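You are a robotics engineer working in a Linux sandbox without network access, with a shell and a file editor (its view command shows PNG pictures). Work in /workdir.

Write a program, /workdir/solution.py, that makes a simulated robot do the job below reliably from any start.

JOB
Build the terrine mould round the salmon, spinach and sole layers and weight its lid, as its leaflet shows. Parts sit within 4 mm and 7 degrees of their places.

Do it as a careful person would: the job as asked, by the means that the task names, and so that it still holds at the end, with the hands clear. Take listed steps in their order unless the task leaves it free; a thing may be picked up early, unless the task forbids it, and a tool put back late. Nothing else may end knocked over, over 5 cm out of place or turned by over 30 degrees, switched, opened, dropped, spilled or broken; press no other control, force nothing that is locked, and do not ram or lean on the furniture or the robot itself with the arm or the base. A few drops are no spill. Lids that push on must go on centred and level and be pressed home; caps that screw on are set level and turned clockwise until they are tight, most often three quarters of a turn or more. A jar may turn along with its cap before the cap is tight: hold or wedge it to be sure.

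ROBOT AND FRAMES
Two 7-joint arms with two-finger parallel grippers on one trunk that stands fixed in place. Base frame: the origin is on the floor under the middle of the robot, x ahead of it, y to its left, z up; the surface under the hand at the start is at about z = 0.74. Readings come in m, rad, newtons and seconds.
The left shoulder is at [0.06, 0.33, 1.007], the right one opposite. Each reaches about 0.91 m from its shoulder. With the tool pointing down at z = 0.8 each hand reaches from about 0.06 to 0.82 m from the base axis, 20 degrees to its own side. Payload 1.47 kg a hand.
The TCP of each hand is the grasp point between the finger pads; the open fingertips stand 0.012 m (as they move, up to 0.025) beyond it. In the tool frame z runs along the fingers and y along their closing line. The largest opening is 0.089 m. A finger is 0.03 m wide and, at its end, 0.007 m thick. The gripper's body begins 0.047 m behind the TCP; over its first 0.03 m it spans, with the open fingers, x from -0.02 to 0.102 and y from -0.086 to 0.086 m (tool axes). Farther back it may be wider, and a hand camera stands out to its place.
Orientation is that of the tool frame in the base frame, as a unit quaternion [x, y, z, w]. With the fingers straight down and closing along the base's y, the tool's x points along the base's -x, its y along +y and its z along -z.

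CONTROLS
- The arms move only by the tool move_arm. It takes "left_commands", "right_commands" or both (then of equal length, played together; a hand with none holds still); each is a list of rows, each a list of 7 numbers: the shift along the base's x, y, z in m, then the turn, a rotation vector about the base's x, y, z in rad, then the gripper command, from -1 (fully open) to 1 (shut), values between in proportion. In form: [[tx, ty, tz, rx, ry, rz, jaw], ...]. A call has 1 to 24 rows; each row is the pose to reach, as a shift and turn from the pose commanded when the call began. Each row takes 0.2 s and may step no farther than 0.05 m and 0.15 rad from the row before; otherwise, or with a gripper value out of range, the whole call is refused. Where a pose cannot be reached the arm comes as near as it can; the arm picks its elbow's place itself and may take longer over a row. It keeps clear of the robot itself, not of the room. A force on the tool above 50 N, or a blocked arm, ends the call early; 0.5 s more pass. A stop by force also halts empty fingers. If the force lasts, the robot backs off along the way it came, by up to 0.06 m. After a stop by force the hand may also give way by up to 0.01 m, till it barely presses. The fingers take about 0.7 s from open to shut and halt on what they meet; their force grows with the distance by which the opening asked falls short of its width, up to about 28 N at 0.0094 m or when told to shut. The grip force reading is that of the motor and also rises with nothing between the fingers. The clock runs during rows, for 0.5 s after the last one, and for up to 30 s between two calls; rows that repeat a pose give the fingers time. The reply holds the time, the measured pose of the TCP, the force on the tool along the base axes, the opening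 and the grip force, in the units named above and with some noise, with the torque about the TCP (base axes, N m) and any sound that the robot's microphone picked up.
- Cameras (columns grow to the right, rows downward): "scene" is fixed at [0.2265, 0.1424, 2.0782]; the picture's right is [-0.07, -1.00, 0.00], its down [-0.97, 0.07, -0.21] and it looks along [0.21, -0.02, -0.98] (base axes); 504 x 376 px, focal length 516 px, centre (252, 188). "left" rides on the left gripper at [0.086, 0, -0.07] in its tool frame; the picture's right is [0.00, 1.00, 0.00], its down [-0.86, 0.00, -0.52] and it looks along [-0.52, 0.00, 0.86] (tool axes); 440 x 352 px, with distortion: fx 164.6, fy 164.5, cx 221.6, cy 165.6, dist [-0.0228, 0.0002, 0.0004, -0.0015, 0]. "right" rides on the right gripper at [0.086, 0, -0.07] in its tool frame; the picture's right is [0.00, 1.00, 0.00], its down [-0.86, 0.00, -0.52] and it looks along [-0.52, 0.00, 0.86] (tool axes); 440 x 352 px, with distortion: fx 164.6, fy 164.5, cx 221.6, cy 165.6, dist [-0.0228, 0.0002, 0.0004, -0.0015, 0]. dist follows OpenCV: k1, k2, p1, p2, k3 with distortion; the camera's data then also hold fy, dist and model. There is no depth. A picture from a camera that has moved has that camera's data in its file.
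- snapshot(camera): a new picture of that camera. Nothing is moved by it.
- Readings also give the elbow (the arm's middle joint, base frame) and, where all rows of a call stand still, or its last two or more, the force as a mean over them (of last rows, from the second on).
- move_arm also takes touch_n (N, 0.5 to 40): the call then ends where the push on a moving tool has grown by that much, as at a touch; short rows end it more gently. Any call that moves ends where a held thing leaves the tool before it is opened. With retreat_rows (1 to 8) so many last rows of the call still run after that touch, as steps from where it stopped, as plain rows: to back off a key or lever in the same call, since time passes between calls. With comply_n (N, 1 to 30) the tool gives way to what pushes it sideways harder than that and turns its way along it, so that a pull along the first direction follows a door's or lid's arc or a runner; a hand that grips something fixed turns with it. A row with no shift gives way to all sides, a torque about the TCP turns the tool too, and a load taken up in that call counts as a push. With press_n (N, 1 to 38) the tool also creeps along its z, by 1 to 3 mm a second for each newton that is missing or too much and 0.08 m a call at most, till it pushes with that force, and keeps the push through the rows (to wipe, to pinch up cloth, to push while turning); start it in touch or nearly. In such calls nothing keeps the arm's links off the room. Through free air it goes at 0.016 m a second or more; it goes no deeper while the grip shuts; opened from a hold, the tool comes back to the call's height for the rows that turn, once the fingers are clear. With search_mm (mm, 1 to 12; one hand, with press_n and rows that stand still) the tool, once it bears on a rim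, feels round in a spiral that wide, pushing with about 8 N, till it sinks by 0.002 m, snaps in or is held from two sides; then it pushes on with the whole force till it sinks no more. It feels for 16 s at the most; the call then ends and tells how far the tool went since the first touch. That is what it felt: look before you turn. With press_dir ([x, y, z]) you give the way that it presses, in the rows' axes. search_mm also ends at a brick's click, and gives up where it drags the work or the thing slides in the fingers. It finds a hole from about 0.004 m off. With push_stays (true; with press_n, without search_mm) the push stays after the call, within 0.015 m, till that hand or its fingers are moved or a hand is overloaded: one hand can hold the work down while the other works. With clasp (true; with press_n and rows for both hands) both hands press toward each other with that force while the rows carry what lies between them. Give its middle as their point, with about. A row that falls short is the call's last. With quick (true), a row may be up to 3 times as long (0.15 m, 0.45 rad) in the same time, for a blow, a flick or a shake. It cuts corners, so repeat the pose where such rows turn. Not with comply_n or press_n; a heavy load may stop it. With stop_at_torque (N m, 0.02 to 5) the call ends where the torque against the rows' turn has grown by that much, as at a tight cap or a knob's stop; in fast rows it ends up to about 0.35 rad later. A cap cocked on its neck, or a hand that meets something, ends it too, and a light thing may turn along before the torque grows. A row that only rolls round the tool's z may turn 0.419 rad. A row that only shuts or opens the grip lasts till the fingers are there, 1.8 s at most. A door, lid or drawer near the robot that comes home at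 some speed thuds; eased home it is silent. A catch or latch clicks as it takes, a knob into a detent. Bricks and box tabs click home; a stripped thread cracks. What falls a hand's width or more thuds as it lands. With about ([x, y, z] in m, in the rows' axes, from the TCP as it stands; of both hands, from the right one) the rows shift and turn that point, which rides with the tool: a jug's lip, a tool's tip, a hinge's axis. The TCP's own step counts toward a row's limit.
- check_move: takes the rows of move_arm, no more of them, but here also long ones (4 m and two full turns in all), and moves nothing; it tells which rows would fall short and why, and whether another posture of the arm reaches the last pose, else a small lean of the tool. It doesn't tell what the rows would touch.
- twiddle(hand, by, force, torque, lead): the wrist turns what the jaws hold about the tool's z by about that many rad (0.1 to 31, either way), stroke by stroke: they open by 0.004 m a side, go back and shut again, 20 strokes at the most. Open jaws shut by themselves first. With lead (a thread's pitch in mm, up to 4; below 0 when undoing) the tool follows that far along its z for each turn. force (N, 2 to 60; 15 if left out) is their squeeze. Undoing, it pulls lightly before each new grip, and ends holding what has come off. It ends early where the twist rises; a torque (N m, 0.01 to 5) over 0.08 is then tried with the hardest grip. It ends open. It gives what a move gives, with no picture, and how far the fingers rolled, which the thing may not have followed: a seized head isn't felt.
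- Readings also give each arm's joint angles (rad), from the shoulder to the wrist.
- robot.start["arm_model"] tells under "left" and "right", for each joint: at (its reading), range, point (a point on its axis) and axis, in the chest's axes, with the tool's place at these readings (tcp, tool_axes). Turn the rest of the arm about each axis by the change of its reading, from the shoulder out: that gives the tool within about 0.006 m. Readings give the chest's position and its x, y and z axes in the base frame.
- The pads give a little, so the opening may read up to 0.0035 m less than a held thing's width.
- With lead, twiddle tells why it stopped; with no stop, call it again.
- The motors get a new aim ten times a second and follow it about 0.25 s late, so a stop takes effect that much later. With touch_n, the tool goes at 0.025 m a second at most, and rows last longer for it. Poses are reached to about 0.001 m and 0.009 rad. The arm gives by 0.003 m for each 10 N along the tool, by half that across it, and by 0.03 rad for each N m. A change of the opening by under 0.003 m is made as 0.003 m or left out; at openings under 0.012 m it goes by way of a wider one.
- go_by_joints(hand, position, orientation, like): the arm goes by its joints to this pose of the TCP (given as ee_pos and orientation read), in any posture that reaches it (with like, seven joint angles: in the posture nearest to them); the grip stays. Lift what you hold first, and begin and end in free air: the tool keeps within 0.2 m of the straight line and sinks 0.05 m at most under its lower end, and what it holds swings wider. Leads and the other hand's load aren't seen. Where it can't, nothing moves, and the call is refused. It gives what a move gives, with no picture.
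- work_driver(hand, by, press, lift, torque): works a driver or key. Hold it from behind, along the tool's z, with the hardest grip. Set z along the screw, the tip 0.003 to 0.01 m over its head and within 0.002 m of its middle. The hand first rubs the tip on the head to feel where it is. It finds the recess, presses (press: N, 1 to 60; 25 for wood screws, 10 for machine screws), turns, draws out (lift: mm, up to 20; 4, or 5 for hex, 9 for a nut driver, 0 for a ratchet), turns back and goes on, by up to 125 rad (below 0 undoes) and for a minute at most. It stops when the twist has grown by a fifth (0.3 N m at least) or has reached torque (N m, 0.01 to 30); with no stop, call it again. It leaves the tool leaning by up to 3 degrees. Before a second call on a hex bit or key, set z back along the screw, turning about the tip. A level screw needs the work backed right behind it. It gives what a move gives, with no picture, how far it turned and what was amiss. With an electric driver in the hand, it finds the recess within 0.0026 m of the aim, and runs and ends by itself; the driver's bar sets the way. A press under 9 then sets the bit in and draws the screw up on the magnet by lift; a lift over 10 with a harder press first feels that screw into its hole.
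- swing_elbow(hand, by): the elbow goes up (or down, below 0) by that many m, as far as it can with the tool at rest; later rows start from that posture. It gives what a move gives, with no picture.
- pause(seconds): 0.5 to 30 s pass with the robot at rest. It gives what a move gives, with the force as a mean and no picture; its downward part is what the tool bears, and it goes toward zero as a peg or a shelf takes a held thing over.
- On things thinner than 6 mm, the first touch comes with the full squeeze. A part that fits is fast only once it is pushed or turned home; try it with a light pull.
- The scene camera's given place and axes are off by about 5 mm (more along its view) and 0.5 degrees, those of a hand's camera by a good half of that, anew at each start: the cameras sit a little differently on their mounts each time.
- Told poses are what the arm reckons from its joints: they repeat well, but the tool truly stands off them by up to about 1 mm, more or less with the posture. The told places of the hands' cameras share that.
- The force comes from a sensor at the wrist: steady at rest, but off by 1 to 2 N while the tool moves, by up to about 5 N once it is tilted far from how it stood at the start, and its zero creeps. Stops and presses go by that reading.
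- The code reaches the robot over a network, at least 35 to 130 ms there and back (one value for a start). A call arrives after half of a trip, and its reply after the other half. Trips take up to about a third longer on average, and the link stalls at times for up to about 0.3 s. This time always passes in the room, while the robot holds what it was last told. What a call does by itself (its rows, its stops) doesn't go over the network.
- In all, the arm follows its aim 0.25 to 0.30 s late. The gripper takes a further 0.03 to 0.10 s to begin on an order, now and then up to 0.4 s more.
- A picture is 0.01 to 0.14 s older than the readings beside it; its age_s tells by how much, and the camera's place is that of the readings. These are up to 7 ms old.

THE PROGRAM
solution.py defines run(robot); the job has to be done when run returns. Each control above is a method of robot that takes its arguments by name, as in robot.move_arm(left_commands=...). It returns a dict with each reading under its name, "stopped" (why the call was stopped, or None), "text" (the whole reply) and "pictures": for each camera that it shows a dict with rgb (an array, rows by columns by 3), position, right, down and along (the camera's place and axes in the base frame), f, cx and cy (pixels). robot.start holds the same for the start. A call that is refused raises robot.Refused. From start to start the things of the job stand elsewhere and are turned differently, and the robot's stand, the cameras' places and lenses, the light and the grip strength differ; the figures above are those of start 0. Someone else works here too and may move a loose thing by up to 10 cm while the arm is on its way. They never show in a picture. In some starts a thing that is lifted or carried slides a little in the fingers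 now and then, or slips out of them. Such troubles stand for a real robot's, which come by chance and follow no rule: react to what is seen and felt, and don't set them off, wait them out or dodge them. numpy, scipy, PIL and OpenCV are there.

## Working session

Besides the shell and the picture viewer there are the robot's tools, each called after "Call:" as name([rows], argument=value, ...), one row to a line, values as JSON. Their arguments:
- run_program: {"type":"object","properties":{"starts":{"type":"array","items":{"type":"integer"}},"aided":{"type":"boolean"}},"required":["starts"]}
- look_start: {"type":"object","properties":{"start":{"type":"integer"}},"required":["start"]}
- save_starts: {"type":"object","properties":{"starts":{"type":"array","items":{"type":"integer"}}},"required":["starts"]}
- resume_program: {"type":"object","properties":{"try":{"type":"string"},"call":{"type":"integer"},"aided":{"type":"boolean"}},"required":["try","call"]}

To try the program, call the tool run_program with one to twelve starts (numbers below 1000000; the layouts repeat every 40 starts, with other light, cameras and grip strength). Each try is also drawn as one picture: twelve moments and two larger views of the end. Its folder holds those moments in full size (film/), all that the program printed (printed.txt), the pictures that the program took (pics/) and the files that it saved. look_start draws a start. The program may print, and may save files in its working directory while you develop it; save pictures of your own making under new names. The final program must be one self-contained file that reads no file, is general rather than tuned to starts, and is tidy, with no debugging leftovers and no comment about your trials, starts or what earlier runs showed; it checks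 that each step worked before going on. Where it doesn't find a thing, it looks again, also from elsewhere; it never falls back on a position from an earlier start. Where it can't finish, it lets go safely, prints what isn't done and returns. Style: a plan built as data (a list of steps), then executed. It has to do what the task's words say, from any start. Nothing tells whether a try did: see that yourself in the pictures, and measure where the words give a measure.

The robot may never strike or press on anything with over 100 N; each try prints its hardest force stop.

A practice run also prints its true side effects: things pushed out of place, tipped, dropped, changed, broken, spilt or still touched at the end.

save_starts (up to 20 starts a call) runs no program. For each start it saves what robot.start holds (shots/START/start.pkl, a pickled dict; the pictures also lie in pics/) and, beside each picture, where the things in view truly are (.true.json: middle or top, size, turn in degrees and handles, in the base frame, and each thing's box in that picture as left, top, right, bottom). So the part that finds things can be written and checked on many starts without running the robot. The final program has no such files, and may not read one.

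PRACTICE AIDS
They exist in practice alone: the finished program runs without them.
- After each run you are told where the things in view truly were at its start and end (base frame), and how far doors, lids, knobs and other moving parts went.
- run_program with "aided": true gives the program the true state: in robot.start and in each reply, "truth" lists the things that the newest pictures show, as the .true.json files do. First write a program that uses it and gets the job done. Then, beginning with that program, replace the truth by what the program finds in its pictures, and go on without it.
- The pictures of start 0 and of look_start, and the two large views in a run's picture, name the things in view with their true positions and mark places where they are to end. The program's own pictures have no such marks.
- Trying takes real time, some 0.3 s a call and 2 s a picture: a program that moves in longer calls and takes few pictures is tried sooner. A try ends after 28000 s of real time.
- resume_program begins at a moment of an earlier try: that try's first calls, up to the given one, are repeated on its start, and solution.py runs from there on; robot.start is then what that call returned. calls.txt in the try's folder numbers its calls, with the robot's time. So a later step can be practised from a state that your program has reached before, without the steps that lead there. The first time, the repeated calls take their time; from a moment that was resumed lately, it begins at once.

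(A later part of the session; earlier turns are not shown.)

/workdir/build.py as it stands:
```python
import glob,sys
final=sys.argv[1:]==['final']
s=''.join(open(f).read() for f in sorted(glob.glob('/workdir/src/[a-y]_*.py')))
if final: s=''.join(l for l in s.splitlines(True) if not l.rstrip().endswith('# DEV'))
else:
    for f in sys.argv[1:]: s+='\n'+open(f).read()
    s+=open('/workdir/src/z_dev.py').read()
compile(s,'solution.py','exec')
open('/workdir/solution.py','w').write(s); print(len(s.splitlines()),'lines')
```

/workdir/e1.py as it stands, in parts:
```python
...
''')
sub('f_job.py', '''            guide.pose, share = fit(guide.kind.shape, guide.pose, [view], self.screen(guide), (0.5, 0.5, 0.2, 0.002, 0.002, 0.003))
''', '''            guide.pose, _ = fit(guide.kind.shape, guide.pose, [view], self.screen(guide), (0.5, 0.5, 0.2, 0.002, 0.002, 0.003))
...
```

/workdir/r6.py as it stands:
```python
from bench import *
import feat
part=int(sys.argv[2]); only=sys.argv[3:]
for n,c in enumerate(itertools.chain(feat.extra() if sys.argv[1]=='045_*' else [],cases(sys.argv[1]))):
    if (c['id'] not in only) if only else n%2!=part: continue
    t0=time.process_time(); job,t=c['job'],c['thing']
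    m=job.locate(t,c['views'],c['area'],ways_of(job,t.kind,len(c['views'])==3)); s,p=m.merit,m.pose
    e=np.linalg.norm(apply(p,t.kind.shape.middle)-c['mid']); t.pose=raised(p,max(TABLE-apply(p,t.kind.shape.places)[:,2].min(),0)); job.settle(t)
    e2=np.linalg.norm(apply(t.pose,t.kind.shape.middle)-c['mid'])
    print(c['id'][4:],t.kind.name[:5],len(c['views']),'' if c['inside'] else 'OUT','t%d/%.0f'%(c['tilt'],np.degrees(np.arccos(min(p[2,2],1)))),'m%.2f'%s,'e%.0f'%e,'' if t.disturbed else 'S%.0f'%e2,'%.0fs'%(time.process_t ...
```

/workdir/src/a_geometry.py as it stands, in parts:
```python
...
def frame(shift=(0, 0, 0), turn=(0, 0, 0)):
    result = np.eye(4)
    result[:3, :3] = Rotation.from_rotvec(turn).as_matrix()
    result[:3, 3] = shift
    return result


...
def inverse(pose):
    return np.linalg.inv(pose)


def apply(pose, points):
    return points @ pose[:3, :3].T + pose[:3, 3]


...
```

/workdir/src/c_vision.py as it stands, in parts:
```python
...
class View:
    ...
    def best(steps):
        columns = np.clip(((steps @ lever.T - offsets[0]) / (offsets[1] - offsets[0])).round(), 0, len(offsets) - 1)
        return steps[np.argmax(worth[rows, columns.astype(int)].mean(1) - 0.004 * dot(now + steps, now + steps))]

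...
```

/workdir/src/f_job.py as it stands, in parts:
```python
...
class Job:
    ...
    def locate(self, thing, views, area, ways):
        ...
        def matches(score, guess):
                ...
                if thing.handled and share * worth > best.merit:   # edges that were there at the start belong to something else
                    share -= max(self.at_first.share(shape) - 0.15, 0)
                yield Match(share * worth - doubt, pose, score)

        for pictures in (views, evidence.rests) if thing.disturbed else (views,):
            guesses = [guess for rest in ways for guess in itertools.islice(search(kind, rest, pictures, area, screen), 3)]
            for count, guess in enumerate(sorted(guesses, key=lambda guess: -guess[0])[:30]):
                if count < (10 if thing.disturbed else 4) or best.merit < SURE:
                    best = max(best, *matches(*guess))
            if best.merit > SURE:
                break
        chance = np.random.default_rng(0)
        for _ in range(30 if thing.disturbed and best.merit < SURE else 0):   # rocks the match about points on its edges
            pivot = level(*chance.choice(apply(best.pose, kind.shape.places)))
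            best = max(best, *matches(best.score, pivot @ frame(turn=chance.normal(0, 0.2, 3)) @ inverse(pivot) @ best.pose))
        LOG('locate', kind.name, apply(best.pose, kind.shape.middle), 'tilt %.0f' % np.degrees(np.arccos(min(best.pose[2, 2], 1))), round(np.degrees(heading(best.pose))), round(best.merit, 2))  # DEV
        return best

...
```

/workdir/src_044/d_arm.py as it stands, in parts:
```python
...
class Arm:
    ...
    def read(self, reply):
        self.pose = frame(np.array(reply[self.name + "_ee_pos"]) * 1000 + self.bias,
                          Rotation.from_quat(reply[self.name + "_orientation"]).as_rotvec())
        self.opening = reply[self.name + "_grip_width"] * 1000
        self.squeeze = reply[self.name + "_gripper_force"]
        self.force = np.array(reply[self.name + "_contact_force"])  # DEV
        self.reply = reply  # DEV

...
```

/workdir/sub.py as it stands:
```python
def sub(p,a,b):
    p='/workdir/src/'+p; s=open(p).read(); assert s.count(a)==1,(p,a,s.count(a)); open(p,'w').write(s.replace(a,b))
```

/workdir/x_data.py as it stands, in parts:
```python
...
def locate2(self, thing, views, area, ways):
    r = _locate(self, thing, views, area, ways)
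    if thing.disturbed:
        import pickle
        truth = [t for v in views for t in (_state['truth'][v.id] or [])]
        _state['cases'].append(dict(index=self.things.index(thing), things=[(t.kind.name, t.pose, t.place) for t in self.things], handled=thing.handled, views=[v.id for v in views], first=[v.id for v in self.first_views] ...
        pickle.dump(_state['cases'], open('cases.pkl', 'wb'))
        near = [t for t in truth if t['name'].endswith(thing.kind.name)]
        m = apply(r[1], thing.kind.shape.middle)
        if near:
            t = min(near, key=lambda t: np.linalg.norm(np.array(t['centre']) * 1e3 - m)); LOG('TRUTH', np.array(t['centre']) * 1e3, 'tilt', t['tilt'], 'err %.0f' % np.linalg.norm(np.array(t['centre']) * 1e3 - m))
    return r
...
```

```bash
cd /workdir; cat src/b_parts.py; cat src/d_arm.py; cat /tmp/f0.txt
```

```text
# ---------------------------------------------------------------- the parts and the plan

@dataclass(frozen=True, eq=False)
class Hold:
    """A way to take a part between the pads."""
    face: np.ndarray      # on the part: top and middle of the gripped faces, z up, y along the closing line
    width: float
    depth: float          # how far the fingertips reach down from there
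    room: float = 20.0    # how much wider the fingers are as they come
    squeeze: float = 0.0  # the opening asked
    cost: float = 0.0
    short: float = 0.0    # how far over its seat the part has to be let go
    feel: bool = False    # whether the fingertips go on down to what the part lies on
    lean: float = 0.0     # how far the fingers come in askew, and so tip the part as they shut
    shove: float = 0.0    # how far a finger may push aside what lies next to the part


@dataclass(frozen=True, eq=False)
class Kind:
    name: str
    shape: Shape          # the origin is the middle of its foot
    colour: tuple         # log of red/green, blue/green and brightness against the counter; then their spreads
    holds: tuple = ()
    foot: float = TABLE   # height of what it stands on at first
    turns: int = 2        # in how many turns about its z it looks the same
    sketch: Shape = None  # the edges to search for, where they differ from the shape's
    held: Shape = None    # its shape in the fingers, where that differs
    falls: tuple = ()     # the turns about its x in which it may lie, other than upright
    rescues: tuple = ()   # holds by which one hand takes it from there and offers it to the other


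def sideways(x, y, z, yaw=0.0):
    """The faces for holds from either side of a part."""
    return [frame((x, y * side, z), (-side * SQUARE, 0, 0)) @ level(yaw=yaw) for side in (1, -1)]


def layer(name, colour):
    holds = tuple(Hold(level(z=17), 48, depth, room, 44.5, cost + more, shove=shove)
                  for depth, cost in ((14.5, 0), (10.5, 2), (7.5, 4))
                  for room, shove, more in ((13, 0, 0), (8, 0, 0.6), (4.5, 0, 1.2), (2.5, 0, 2), (2.5, 3, 8)))
    return Kind(name, box(0, 0, 68, 24, 0, 17, rounding=2.2), colour, holds, TABLE + 4,
                held=box(0, 0, 68, 23.3, 0, 17, rounding=2.2))


CREAM, STEEL = (0, -0.03, 0.2, 0.06, 0.07, 0.25), (0, 0, 0.2, 0.08, 0.1, 0.6)
ANY_COLOUR = (0, 0, 0, 1, 1, 2)
LEANING = (SQUARE / 3, 2 * SQUARE / 3, SQUARE)
SALMON = layer("salmon layer", (0.36, -0.29, -0.15, 0.15, 0.13, 0.3))
SPINACH = layer("spinach layer", (-0.22, -0.37, -0.78, 0.12, 0.15, 0.35))
SOLE = layer("sole layer", CREAM)
BASE = Kind("base", box(0, 0, 105, 50, 0, 8) + box(0, 0, 68, 26.4, 8, 18) + pair(box(0, 36.5, 62, 4.5, 8, 18))
            + pair(box(96, 0, 4, 41, 8, 18)), CREAM)
RIBS = pair(union(box(x, y, 1.5, 2, 0, 74) for x in (70.2, 78.8) for y in (-4, 4)))
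LONG_WALL = Kind("long wall", box(0, 0, 91, 2, 0, 74) + RIBS, STEEL,
                 tuple(Hold(level(x, z=74), 4, depth, cost=abs(x) / 8 + cost, short=depth - 11)
                       for x in (0, -25, 25, -45, 45) for depth, cost in ((17, 0), (11, 20))),
                 TABLE + 8, sketch=box(0, 0, 91, 2, 0, 74), falls=LEANING,
                 rescues=tuple(Hold(face, 74, depth, room, cost=cost + (x / 40) ** 2, feel=depth < 7)
                               for x in (-90, -72, -45, -25, 0, 25, 45, 72, 90) for face in sideways(x, 2, 37)
                               for depth, room, cost in ((12, 14, 0), (6, 14, 2), (3, 7, 6))))
END_WALL = Kind("end wall", box(0, 0, 26, 2, 0, 74), STEEL,
                (Hold(level(z=74), 4, 23, short=12), Hold(level(z=74), 4, 11, cost=20),
                 Hold(level(z=74, yaw=SQUARE), 52, 15, 10, cost=7, short=16.5),
                 *(Hold(level(x, z=74), 4, 15, cost=22, short=16) for x in (-14, 14))),
                TABLE + 8, falls=LEANING,
                rescues=tuple(Hold(face, width, depth, 9, cost=cost + more, feel=depth < 8)
                              for width, cost, place in
                              [(52, abs(z - 37) / 12, (0, 2, z, SQUARE)) for z in (-2, 8, 22, 37, 52, 66, 76)]
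                              + [(74, abs(x) / 7, (x, 2, 37)) for x in (-28, -20, 20, 28)]
                              for face in sideways(*place) for depth, more in ((12, 0), (7, 2), (3.6, 5))))
CLAMP = Kind("clamp", box(0, 0, 39, 6, 22.5, 34, rounding=1.2) + pair(box(35.5, 0, 3.5, 2, 0, 22.5)),
             (-0.27, 0.38, -0.45, 0.14, 0.17, 0.35),
             (*(Hold(level(z=34), 12, depth, cost=cost + 60 * abs(lean), lean=lean)
                for depth, cost in ((21, 0), (14, 3)) for lean in (0, -0.08, 0.08, -0.16, 0.16)),
              Hold(level(z=34, yaw=SQUARE), 78, 18, 10.8, cost=7),
              *(Hold(level(x, z=34), 12, 10, cost=12) for x in (-20, 20))),
             falls=(SQUARE, math.pi),
             rescues=(*(Hold(face, 78, 10, 10.8) for face in sideways(0, 6, 24, SQUARE)),
                      *(Hold(face, 11.5, 8, 12, cost=3) for x in (-14, 14) for face in sideways(x, 6, 28.25)),
                      Hold(DOWN @ level(yaw=SQUARE), 78, 19, 10.8),
                      *(Hold(level(x, z=22.5) @ DOWN, 12, 8, 12, cost=3) for x in (-14, 14))))
LID = Kind("lid", box(0, 0, 66.5, 25, 0, 10) + box(0, 0, 4, 15, 10, 38) + pair(cylinder(37.5, 0, 4, 10, 30, 12)), CREAM,
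           (Hold(level(z=38, yaw=SQUARE), 8, 24),))
WEIGHT = Kind("weight", cylinder(0, 0, 19, 0, 30), (0, 0.03, -1.1, 0.08, 0.08, 0.4),
              tuple(Hold(level(z=30, yaw=k * math.pi / 8), 38, depth, 16, cost=cost)
                    for k in range(8) for depth, cost in ((23, 0), (16, 3), (9, 8))),
              turns=16, falls=(SQUARE,),
              rescues=tuple(Hold(face, width, depth, 14, cost=cost) for width, yaw, depth, cost in
                            ((30, 0, 27, 0), (38, SQUARE, 27, 0), (30, 0, 14, 3)) for face in sideways(0, 19, 15, yaw)))
RACK_SLOTS = ((LONG_WALL, level(0, 24, 8)), (LONG_WALL, level(0, 72, 8)),
              (END_WALL, level(45, -24, 8)), (END_WALL, level(-45, -24, 8)))
RACK = Kind("rack", box(0, 0, 100, 95, 0, 8) + union(box(x, y, 12, 9.5, 8, 20) for x in (-45, 45) for y in (-24, 24, 72))
            + union(box(x, -72, 42, 9.5, 8, 20) for x in (-53, 53)), (0.18, -0.27, -0.5, 0.07, 0.09, 0.3), turns=1,
            sketch=box(0, 0, 100, 95, 0, 8) + union((kind.sketch or kind.shape).at(slot) for kind, slot in RACK_SLOTS))
TRAY = Kind("tray", box(0, 0, 90, 125, 0, 4) + pair(box(88, 0, 2, 125, 4, 9) + box(0, 123, 86, 2, 4, 9)),
            (-0.15, 0.25, -0.9, 0.15, 0.2, 0.4), sketch=box(0, 0, 90, 125, 0, 9))


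@dataclass(frozen=True, eq=False)
class Step:
    kind: Kind
    places: tuple                  # on the base
    entries: tuple = ()            # heights over its place at which the part meets a narrow opening
    guides: Kind = None            # the parts that form that opening
    tolerance: tuple = (2.5, 2.5, 2.0, 0.05)   # along its x, y and z, and its turn
    sidle: tuple = (level(),)      # offsets from its place: the first for the way down, the others before the last entry


LAYERS = (SALMON, SPINACH, SOLE)
# A long wall comes down clear of the layers; then its rib hooks round their ends and draws them into line.
HOOK = (level(3, 2.5), level(3, 0.2, yaw=-0.031), level(-0.5, 0.2, yaw=-0.031))
PLAN = [
    Step(SALMON, (level(z=18),), tolerance=(1.5, 1.2, 2.5, 0.02)),
    Step(SPINACH, (level(z=35),), tolerance=(1.5, 1.2, 2.5, 0.02)),
    Step(SOLE, (level(z=52),), tolerance=(1.5, 1.2, 2.5, 0.02)),
    Step(LONG_WALL, (level(0, 29.1, 8), level(0, -29.1, 8, math.pi)), entries=(61, 10), tolerance=(2, 2, 2, 0.028), sidle=HOOK),
    Step(END_WALL, (level(74.5, 0, 8, SQUARE), level(-74.5, 0, 8, SQUARE)), entries=(74,), guides=LONG_WALL),
    Step(CLAMP, (level(74.5, 0, 60, SQUARE), level(-74.5, 0, 60, SQUARE)), entries=(22,), guides=LONG_WALL),
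    Step(LID, (level(z=69),), entries=(25, 13), guides=LONG_WALL),
    Step(WEIGHT, (level(37.5, 0, 79), level(-37.5, 0, 79)), entries=(20,), guides=LID),
]

# ---------------------------------------------------------------- the arms

class Trouble(Exception):
    """Something went wrong, or is not as it was seen."""


class Arm:
    def __init__(self, robot, name):
        self.robot, self.name, self.side = robot, name, 1 if name == "left" else -1
        self.shoulder = np.array(robot.start["chest position"]) * 1000 + (60, 330 * self.side, 0)
        self.mount = CAMERA_MOUNT
        self.bias = np.zeros(3)   # what the readings lack against the camera's data
        self.asked = WIDEST
        self.read(robot.start)
        self.aimed = self.pose    # the pose commanded, which the rows of a call count from

    def read(self, reply):
        self.pose = frame(np.array(reply[self.name + "_ee_pos"]) * 1000 + self.bias,
                          Rotation.from_quat(reply[self.name + "_orientation"]).as_rotvec())
        self.opening = reply[self.name + "_grip_width"] * 1000
        self.squeeze = reply[self.name + "_gripper_force"]
        self.force = np.array(reply[self.name + "_contact_force"])  # DEV
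        self.reply = reply  # DEV

    def look(self):
        view = View(self.robot.snapshot(camera=self.name)["pictures"][self.name], self)
        LOG('  off', view.tool[:3, 3] - self.aimed[:3, 3], (turn_of(view.tool @ inverse(self.aimed)) * 1e3).round().astype(int))  # DEV
        self.bias = self.bias + (view.tool[:3, 3] - self.pose[:3, 3]) / 2
        self.pose, self.aimed = view.tool, between(self.aimed, view.tool, 0.75)
        return view

    def wrist(self, pose):
        return pose[:3, 3] - 246.8 * pose[:3, 2] - self.shoulder

    def slack(self, pose):
        """How much farther the arm could stretch."""
        wrist, axis = self.wrist(pose), pose[:3, 2]
        return 649 - np.linalg.norm(wrist - 76 * unit(wrist - axis * (wrist @ axis)))

    def bearing(self, pose):
        x, y, _ = self.wrist(pose)
        return math.atan2(y, x)

    def roll(self, pose):
        """The last joint's angle, counted from the camera facing the shoulder; it cannot pass through zero."""
        return self.side * (math.atan2(-pose[0, 1], pose[1, 1]) - self.bearing(pose)) % (2 * math.pi)

    def within_reach(self, pose):
        while self.slack(pose) < 1.5:
            pose = level(*-unit(self.wrist(pose)[:2])) @ pose
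        return pose

    def over(self, x, y, z, roll, lean=0.0):
        """A pose that points down, with the fingers leaning away from the shoulder by so much."""
        bearing = math.atan2(y - self.shoulder[1], x - self.shoulder[0])
        return self.within_reach(level(x, y, z, bearing) @ frame(turn=(0, -lean, 0)) @ level(yaw=self.side * roll) @ DOWN)

    def across(self, pose, height):
        """A pose that has the camera over the middle of a long thing, with its ends to the left and right."""
        poses = [level(*pose[:2, 3], height, heading(pose) + turn) @ DOWN @ level(-75) for turn in (SQUARE, -SQUARE)]
        return self.within_reach(min(poses, key=lambda pose: (not 0.4 < self.roll(pose) < 5.9, -self.slack(pose))))

    def play(self, poses, touch=None):
        """Goes through the poses. Returns whether a touch ended the move."""
        for first in range(0, len(poses), 20):
            start, goals = self.aimed, poses[first:first + 20]
            rows = [[*(goal[:3, 3] - start[:3, 3]) / 1000, *turn_of(goal @ inverse(start)), 1 - 2 * self.asked / WIDEST]
                    for goal in goals]
            options = {self.name + "_commands": np.array(rows).tolist()} | ({"touch_n": touch} if touch else {})
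            try:
                reply = self.robot.move_arm(**options)
            except self.robot.Refused as refusal:
                raise Trouble(f"a move of the {self.name} arm was refused: {refusal}") from refusal
            self.read(reply)
            LOG('  move', self.name[0], len(rows), goals[-1][:3, 3], 'err', self.pose[:3, 3] - goals[-1][:3, 3], (turn_of(self.pose @ inverse(goals[-1])) * 1e3).round().astype(int), 'F', self.force, 'w %.1f/%.1f' % (self.opening, self.squeeze), 't', reply['clock'], (reply['stopped'] or '')[:90].replace('the force on the tool changed by as much as was asked', 'TOUCH'), *re.findall('(?i)sound.*|heard.*|.*short.*', reply['text']))  # DEV
            touched = "as much as was asked" in (reply["stopped"] or "")
            self.aimed = goals[-1]
            if touched:
                way = goals[-1][:3, 3] - start[:3, 3]
                self.aimed = between(start, goals[-1], (self.pose[:3, 3] - start[:3, 3]) @ way / (way @ way + 1e-6))
            elif reply["stopped"] or np.linalg.norm((self.pose - self.aimed) * (100, 100, 100, 1)) > 4:
                self.aimed = self.pose
            if reply["stopped"] and not touched:
                raise Trouble(f"the {self.name} arm was stopped: {reply['stopped']}")
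            if touched:
                return True
        return False

    def move(self, goal, stride=35.0, touch=None):
        """Goes straight to the goal, turning the way that the last joint allows."""
        start = self.aimed
        swing = self.side * (self.roll(goal) - self.roll(start)) + self.bearing(goal) - self.bearing(start)
        swing = swing if np.linalg.norm(turn_of(goal @ inverse(start))) > 0.3 else 0.0
        lean = turn_of(level(yaw=-swing) @ goal @ inverse(start))
        shift = goal[:3, 3] - start[:3, 3]
        count = math.ceil(max(np.linalg.norm(shift) / stride, (abs(swing) + np.linalg.norm(lean)) / 0.12, 1))
        poses = []
        for share in np.arange(1, count + 1) / count:
            pose = level(yaw=swing * share) @ frame(turn=lean * share) @ start
            pose[:3, 3] = start[:3, 3] + shift * share
            poses.append(self.within_reach(pose))
        return self.play(poses + poses[-1:], touch)

    def lift(self, height, stride):
        self.move(raised(self.aimed, height), stride)

    def rise(self, height, stride=25.0):
        if self.pose[2, 3] < height - 2:
            self.lift(height - self.pose[2, 3], stride)

    def travel(self, goal):
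        """Takes the hand over everything to the goal, and the arm into its usual posture."""
        self.rise(HIGH)
        above = self.within_reach(raised(goal, max(HIGH - goal[2, 3], 0)))
        like = [-self.side * self.bearing(above), 0.2, 0, 1.9, 0, 1.2, self.roll(above) - math.pi]
        try:
            self.read(self.robot.go_by_joints(hand=self.name, position=(above[:3, 3] / 1000).tolist(),
                                              orientation=Rotation.from_matrix(above[:3, :3]).as_quat().tolist(), like=like))
            self.aimed = self.pose
            LOG('  joints', self.name[0], above[:3, 3], 'err', self.pose[:3, 3] - above[:3, 3], 'q', np.array(self.reply[self.name + '_joint angles']), 't', self.reply['clock'], self.reply['stopped'] or '')  # DEV
        except self.robot.Refused:
            LOG('  REFUSED')  # DEV
            self.move(above)
        if goal[2, 3] < HIGH:
            self.move(goal)

    def set_opening(self, opening):
        self.asked = min(opening, WIDEST)
        self.play([self.aimed] * 2)

    def park(self):
        if np.linalg.norm(self.pose[:3, 3] - (360, 460 * self.side, 1000)) > 20:
            self.travel(self.over(360, 460 * self.side, 1000, 0.6))
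```

```bash
cd /workdir; cat src/e_grips.py; cat src/a_geometry.py; cat src/z_dev.py; cat lg2.py
```

```text
# ---------------------------------------------------------------- choosing a grip

MEETING = (430, 0, 985)   # where one hand passes a part to the other
TILTS = np.radians(np.arange(-55, 56, 5))   # of the tool, about the closing line


@dataclass(eq=False)
class Thing:
    kind: Kind
    pose: np.ndarray
    place: np.ndarray = None   # where it belongs on the base, once it is there
    disturbed: bool = False    # whether it may rest askew
    handled: bool = False      # whether it has been in the fingers
    evidence: float = 0.45     # the share of its edges that a picture has to show; less once a doubt proved idle
    barred: tuple = ()         # the closing lines with which the hand met something on its way to it

    @property
    def shape(self):
        return self.kind.shape.at(self.pose)


@dataclass(eq=False)
class Grip:
    cost: float
    arm: Arm
    hold: Hold
    tool: np.ndarray            # the tool's pose on the part
    flip: np.ndarray = None     # the part's turn on its place
    origin: np.ndarray = None   # the tool's pose for putting the part back, while it holds on
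    opening: float = 0.0        # as the fingers shut on the part

    def taking(self, pose, out=0.0):
        """The tool's pose for taking the part at that pose, or so far out from it."""
        face = self.hold.face
        return pose @ face @ frame(turn=(self.hold.lean, 0, 0)) @ level(z=out) @ inverse(face) @ self.tool

    def coming(self):
        """The open hand, in the part's frame."""
        return hand(self.hold.width + self.hold.room).at(self.tool)

    def part(self):
        return self.arm.pose @ inverse(self.tool)


@functools.cache
def hand(opening):
    """The whole gripper with its camera and the wrist, in the tool frame."""
    return fingers(min(opening, WIDEST)) + HAND_BODY


def tool_on(hold, flipped, tilt):
    """The tool's pose on the part, leaning about the closing line, with the pads' bearing centred on the faces."""
    turn = level(yaw=math.pi * flipped) @ frame(turn=(0, tilt, 0)) @ DOWN
    pad = np.array(list(itertools.product(np.linspace(-15, 15, 31), [0], fingertip(hold.width) - np.arange(30))))
    pad = apply(turn, pad)
    height = -hold.depth - pad[:, 2].min()
    return hold.face @ level(-pad[pad[:, 2] + height < 0, 0].mean(), 0, height) @ turn


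def reach_cost(arm, pose, lift):
    slack = min(arm.slack(pose), arm.slack(raised(pose, lift)))
    if slack < 3 or not 0.35 < arm.roll(pose) < 2 * math.pi - 0.35 or pose[2, 2] > -0.55:
        return math.inf
    return max(25 - slack, 0) / 8 + 4 * math.acos(-max(pose[2, 2], -1)) ** 1.5


def corners_of(shape):
    return np.vstack([solid[2] for solid in shape.solids])


def nearness_cost(gripper, obstacle):
    finger_gap, body_gap = (min(part.distance(obstacle.places).min(), obstacle.distance(corners_of(part)).min())
                            for part in (Shape(gripper.solids[:-2]), Shape(gripper.solids[-2:])))
    return math.inf if finger_gap < 0.8 or body_gap < 3 else max(5 - finger_gap, 0) / 3 + max(15 - body_gap, 0) / 4


def crowding_cost(gripper, pose, things):
    """Grows as the gripper nears the counter, the things on it, or the leaflet that leans behind them."""
    gripper = gripper.at(pose)
    if corners_of(gripper)[:, 2].min() < TABLE + 0.5:
        return math.inf
    near = [thing.shape for thing in things if np.linalg.norm(thing.pose[:2, 3] - pose[:2, 3]) < 300]
    back = max([pose[0, 3]] + [thing.pose[0, 3] for thing in things if abs(thing.pose[1, 3] - pose[1, 3]) < 150])
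    beyond = (corners_of(Shape(gripper.solids[-2:])) - (back, 0, TABLE)) @ (1, 0, -0.7)
    return (nearness_cost(gripper, union(near)) if near else 0) + (max(beyond.max() + 25, 0) / 30) ** 2


def grips(arms, thing, others, seat=None, lift=0.0, handed=False):
    """Yields, best first, the grips that bring the thing down on the seat from that height.

    They take it as it lies, unless it is handed to them. Without a seat they are the grips for handing it over.
    """
    kind, queue, known, used = thing.kind, [], {}, set()
    flips = [level(yaw=2 * math.pi * k / kind.turns) for k in range(kind.turns)]
    for hold, flipped, tilt in itertools.product(kind.rescues if seat is None else kind.holds, (0, 1), TILTS):
        if hold.lean if handed else (thing.pose @ hold.face)[2, 2] < 0.5:
            continue
        tool = tool_on(hold, flipped, tilt)
        if hand(hold.width + hold.room).distance(apply(inverse(tool), kind.shape.places)).min() < min(hold.room / 3, 2):
            continue
        for arm in arms:
            cost = hold.cost + (0 if handed else reach_cost(arm, Grip(0, arm, hold, tool).taking(thing.pose), 50))
            for flip in (flips[:1] if seat is None else flips) if cost < math.inf else ():
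                more = 20 * abs(tilt) if seat is None else reach_cost(arm, seat @ flip @ tool, lift)
                queue.append((cost + more, len(queue), False, Grip(cost + more, arm, hold, tool, flip)))

    def crowding(opening, pose):
        key = (opening, pose.round(2).tobytes())
        return known[key] if key in known else known.setdefault(key, crowding_cost(hand(opening), pose, others))

    heapq.heapify(queue)
    while queue and queue[0][0] < math.inf:
        _, number, checked, grip = heapq.heappop(queue)
        if id(grip.tool) in used:
            continue
        if checked:
            used.add(id(grip.tool))
            yield grip
        else:
            hold = grip.hold
            if not handed:
                outs = (0, hold.depth + 6) if (thing.pose @ hold.face)[2, 2] < 0.97 else (0,)
                grip.cost += max(crowding(hold.width + hold.room - 2 * hold.shove, grip.taking(thing.pose, out)) for out in outs)
                grip.cost += sum(3 for line in thing.barred if line @ grip.taking(thing.pose)[:3, 1] > 0.85)
            if seat is not None and grip.cost < math.inf:
                grip.cost += crowding(hold.width + 12, raised(seat @ grip.flip, hold.short) @ grip.tool)
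            heapq.heappush(queue, (grip.cost, number, True, grip))


def hand_overs(one, other, thing, others, seat, lift):
    """Yields grips for the one hand to take the thing and for the other to bring it to the seat."""
    takers = []
    for giver in itertools.islice(grips([one], thing, others), 60):
        takers = takers or list(itertools.islice(grips([other], thing, others, seat, lift, handed=True), 250))
        giving = giver.coming()
        for taker in takers:
            nearness = nearness_cost(taker.coming(), giving)
            if nearness < math.inf:
                yield [giver, replace(taker, cost=taker.cost + nearness)]
                break


def choose_grips(arms, thing, others, seat, lift):
    """The grip that takes the thing to the seat; else a giver's and a taker's; else none."""
    for grip in grips(arms, thing, others, seat, lift):
        return [grip]
    pairs = [both for one, other in itertools.permutations(arms)
             for both in itertools.islice(hand_overs(one, other, thing, others, seat, lift), 6)]
    return min(pairs, key=effort, default=[])


def effort(chosen):
    return sum(grip.cost + 30 for grip in chosen) if chosen else 1e3


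def meeting(giver, taker):
    """The part's pose in the air, with each hand coming from its own side and from above."""
    one, two = giver.tool[:3, 2], taker.tool[:3, 2]
    axes = [unit(two - one) * giver.arm.side, unit(one + two + 0.2 * taker.tool[:3, 0] * (one @ two < -0.9))]
    turn = frame(turn=Rotation.align_vectors([(0, 1, 0), (0, 0, -1)], axes, weights=(10, 1))[0].as_rotvec())
    return frame(MEETING) @ turn @ frame(-(giver.tool + taker.tool)[:3, 3] / 2)
"""Builds the terrine mould as its leaflet shows. Lengths are in mm, angles in rad."""
import contextlib
import copy
import functools
import heapq
import itertools
import math
from dataclasses import dataclass, field, replace

import cv2
import numpy as np
from scipy.spatial.transform import Rotation

TABLE = 740.0   # height of the counter
HIGH = 945.0    # an empty hand travels at this height
WIDEST = 88.8   # opening of the fingers
SQUARE = math.pi / 2
DOWN = np.diag([-1.0, 1.0, -1.0, 1.0])


# ---------------------------------------------------------------- frames and shapes

def frame(shift=(0, 0, 0), turn=(0, 0, 0)):
    result = np.eye(4)
    result[:3, :3] = Rotation.from_rotvec(turn).as_matrix()
    result[:3, 3] = shift
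    return result


def level(x=0.0, y=0.0, z=0.0, yaw=0.0):
    return frame((x, y, z), (0, 0, yaw))


def inverse(pose):
    return np.linalg.inv(pose)


def apply(pose, points):
    return points @ pose[:3, :3].T + pose[:3, 3]


def turn_of(matrix):
    return Rotation.from_matrix(matrix[:3, :3]).as_rotvec()


def heading(pose):
    return math.atan2(pose[1, 0], pose[0, 0])


def raised(pose, height):
    return level(z=height) @ pose


def between(start, end, share):
    step = inverse(start) @ end
    return start @ frame(step[:3, 3] * share, turn_of(step) * share)


def wrapped(angle, period=2 * math.pi):
    return (angle + period / 2) % period - period / 2


def unit(vectors):
    return vectors / (np.linalg.norm(vectors, axis=-1, keepdims=True) + 1e-9)


def dot(a, b):
    return (a * b).sum(-1)


class Shape:
    """Convex solids (face normals, face offsets, corners) and points along their edges.

    An edge point is a place, the piece of edge it stands for, the normals of its two faces and its rounding.
    """

    def __init__(self, solids=(), places=np.zeros((0, 3)), ways=np.zeros((0, 3, 3)), roundings=np.zeros(0)):
        self.solids, self.places, self.ways, self.roundings = list(solids), places, ways, roundings

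    def __add__(self, other):
        return Shape(self.solids + other.solids, np.concatenate([self.places, other.places]),
                     np.concatenate([self.ways, other.ways]), np.concatenate([self.roundings, other.roundings]))

    def at(self, pose):
        turn, shift = pose[:3, :3], pose[:3, 3]
        solids = [(normals @ turn.T, offsets + normals @ turn.T @ shift, apply(pose, corners))
                  for normals, offsets, corners in self.solids]
        return Shape(solids, apply(pose, self.places), self.ways @ turn.T, self.roundings)

    def grown(self, margin):
        return Shape((normals, offsets + margin, corners) for normals, offsets, corners in self.solids)

    @property
    def middle(self):
        return (self.places.min(0) + self.places.max(0)) / 2

    def distance(self, points):
        result = np.full(len(points), 1e3)
        for normals, offsets, _ in self.solids:
            result = np.minimum(result, (points @ normals.T - offsets).max(1))
        return result

    def hides(self, points, eye, margin):
        hidden = np.zeros(len(points), bool)
        for normals, offsets, _ in self.solids:
            room = offsets + margin - points @ normals.T
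            rate = (eye - points) @ normals.T + 1e-9
            enter = np.where(rate < 0, room / rate, 0).max(1)
            leave = np.where(rate > 0, room / rate, 1).min(1)
            hidden |= np.maximum(enter, 0) < leave
        return hidden

    def outline(self, eye, soft=False):
        """The edge points that face the eye: where they appear, and their pieces of edge. Soft adds rounded creases."""
        along, one, two = self.ways.transpose(1, 0, 2)
        facing_one, facing_two = dot(eye - self.places, one), dot(eye - self.places, two)
        contour = facing_one * facing_two < 0
        crease = (facing_one > 0) & (facing_two > 0) & (dot(one, two) < 0.5) & (soft | (self.roundings < 1.5))
        keep = (contour | crease) & ~self.hides(self.places, eye, -0.05)
        bulge = unit(one * np.where(contour, abs(facing_two), 1)[:, None]
                     + two * np.where(contour, abs(facing_one), 1)[:, None])
        places = self.places + self.roundings[:, None] * (bulge - one - two)
        return places[keep], along[keep]


def prism(ring, foot, top, rounding):
    """An upright solid over a ring of corners given anticlockwise."""
    up = np.array([0.0, 0.0, 1.0])
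    low, high = (np.c_[ring, np.full(len(ring), z)] for z in (foot, top))
    sides = unit(np.cross(np.roll(low, -1, 0) - low, up))
    places, ways, roundings = [], [], []
    for k in range(len(ring)):
        for start, end, one, two in ((low[k - 1], low[k], sides[k - 1], -up), (high[k - 1], high[k], sides[k - 1], up),
                                     (low[k], high[k], sides[k - 1], sides[k])):
            length = np.linalg.norm(end - start)
            count = max(round(length / 4), round(1.4 * math.sqrt(length))) if one @ sides[k] < 0.5 else round(length / 4 + 0.5)
            places += [start + (end - start) * (i + 0.5) / count for i in range(count)]
            ways += [[(end - start) / max(count, 1), one, two]] * count
            roundings += [rounding if one @ two < 0.5 else 0.0] * count
    solid = np.vstack([sides, up, -up]), np.r_[dot(sides, low), top, -foot], np.vstack([low, high])
    return Shape([solid], np.array(places), np.array(ways), np.array(roundings))


def box(x, y, half_x, half_y, foot, top, rounding=0.4):
    return prism(np.array([(1, 1), (-1, 1), (-1, -1), (1, -1)]) * (half_x, half_y) + (x, y), foot, top, rounding)


def cylinder(x, y, radius, foot, top, sides=24):
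    angles = np.arange(sides) * 2 * math.pi / sides
    ring = np.c_[np.cos(angles), np.sin(angles)] * radius / math.cos(math.pi / sides)
    return prism(ring + (x, y), foot, top, 0.4)


def union(shapes):
    return sum(shapes, Shape())


def pair(shape):
    return shape + shape.at(level(yaw=math.pi))


def fingertip(opening):
    """How far the fingertips stand beyond the TCP."""
    return math.sqrt(55 ** 2 - (opening / 2 - 8.93) ** 2) - 30.04


def fingers(opening):
    """The fingers in the tool frame."""
    half, tip = opening / 2, fingertip(opening)
    return pair(box(0, half + 3.5, 15, 3.5, tip - 42, tip) + box(0, half + 10.3, 8, 3.3, tip - 42, tip - 9)
                + box(0, half + 13, 15, 9, tip - 56, tip - 40) + box(0, half + 21, 12, 13, -47, min(tip - 56, -46)))


CAMERA_MOUNT = frame((86.2, 0, -70), (0, -0.5435, 0)) @ level(yaw=SQUARE)
HAND_BODY = box(41, 0, 61, 86, -110, -47) + box(0, 0, 45, 55, -260, -77)



# ---- development only
import re, pickle as _pickle, traceback as _tb, time as _time
np.set_printoptions(precision=1, suppress=True, linewidth=250)
_log = None
def LOG(*a):
    global _log
    if _log is None: _log = open('log.txt', 'w')
    print(*a, file=_log, flush=True)
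_views, _fits = [], []
_fit = fit
def fit(shape, pose, views, others, spread, mount_spread=None):
    before = [(v.arm.mount.copy(), None) for v in views]
    r = _fit(shape, pose, views, others, spread, mount_spread)
    import sys
    _fits.append(dict(who=(sys._getframe(3) if sys._getframe(1).f_code.co_name=='<genexpr>' else sys._getframe(1)).f_code.co_name, shape=(shape.solids, shape.places.astype('f4'), shape.ways.astype('f4'), shape.roundings.astype('f4')), pose=pose, views=[v.id for v in views], arms=before, others=others.solids, spread=spread, mount_spread=mount_spread, result=r))
    return r
_look = Arm.look
def _look2(self):
    v = _look(self); v.id = len(_views)
    _views.append(dict(picture=v.lens, name=self.name, opening=self.opening, mount=self.mount))
    LOG('  look', v.id, 'fit#', len(_fits))
    return v
Arm.look = _look2
_run = run
def run(robot):
    t0 = _time.process_time()
    try:
        _run(robot)
    except Exception:
        LOG(_tb.format_exc()); print(_tb.format_exc()[-600:])
    import resource; LOG('cpu', round(_time.process_time() - t0), 'rss', resource.getrusage(0).ru_maxrss // 1024)
    _pickle.dump((_views, _fits), open('rec.pkl', 'wb'))
import sys,re
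for s in sys.argv[2:]:
    L=open(f'/workdir/runs/{sys.argv[1]}_start{s}/log.txt').read().splitlines()
    print('==',s); on=False; last=None; n=0
    for l in L:
        if l.startswith('INJECTED') and (__import__('os').environ.get('K','') in l): on=True
        if on and l.startswith(('TROUBLE','INJECTED','CHOOSE','locate','TRUTH','settled','INSPECT')):
            l=re.sub(r'\s+',' ',l).replace('CHOOSE','CH').replace('TROUBLE','!!').replace('[ ','[').replace(' ]',']')
            l=re.sub(r'(\d)\.\d*(?=[ \]])',r'\1',l) if l.startswith(('CH','TRUTH')) else re.sub(r'(\d\d\d)\.\d*(?=[ \]])',r'\1',l)
            if l=='!! dev': continue
            print(l[:125]); n+=1
            if n>=int(__import__('os').environ.get('N',14)): break
```

```bash
cd /workdir; python3 - <<'E'
from sub import sub
sub('f_job.py', "best = max(best, *matches(*guess))", "best = max([best, *matches(*guess)])")
sub('f_job.py', "best = max(best, *matches(best.score, pivot @ frame(turn=chance.normal(0, 0.2, 3)) @ inverse(pivot) @ best.pose))", "best = max([best, *matches(best.score, pivot @ frame(turn=chance.normal(0, 0.2, 3)) @ inverse(pivot) @ best.pose)])")
s=open('x_data.py').read()
s=s.replace("result=r, truth","result=(r.merit, r.pose), truth").replace("apply(r[1], thing","apply(r.pose, thing")
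open('x_data.py','w').write(s)
E
sleep 200; cat /tmp/f0.txt
```

```text
 end w 3  t60/56 m0.36 e3  116s | 
```

```bash
sleep 420; cat /tmp/f0.txt
```

```text
 end w 3  t60/56 m0.36 e3  116s | 271.2 end w 3  t30/11 m0.24 e22  106s | 271.3 end w 3 OUT t30/33 m0.33 e193  107s | 272.7 clamp 3  t103/96 m0.55 e1  28s | 275.0 sole  3  t28/29 m0.51 e2  54s | 277.13 weigh 3  t31/134 m0.19 e8  45s | 
```

```bash
cd /workdir; pkill -f r6.py; python3 build.py; grep -c "x_data\|carry2" solution.py; wc -l solution.py
```

```text
1445 lines
0
1445 solution.py
```

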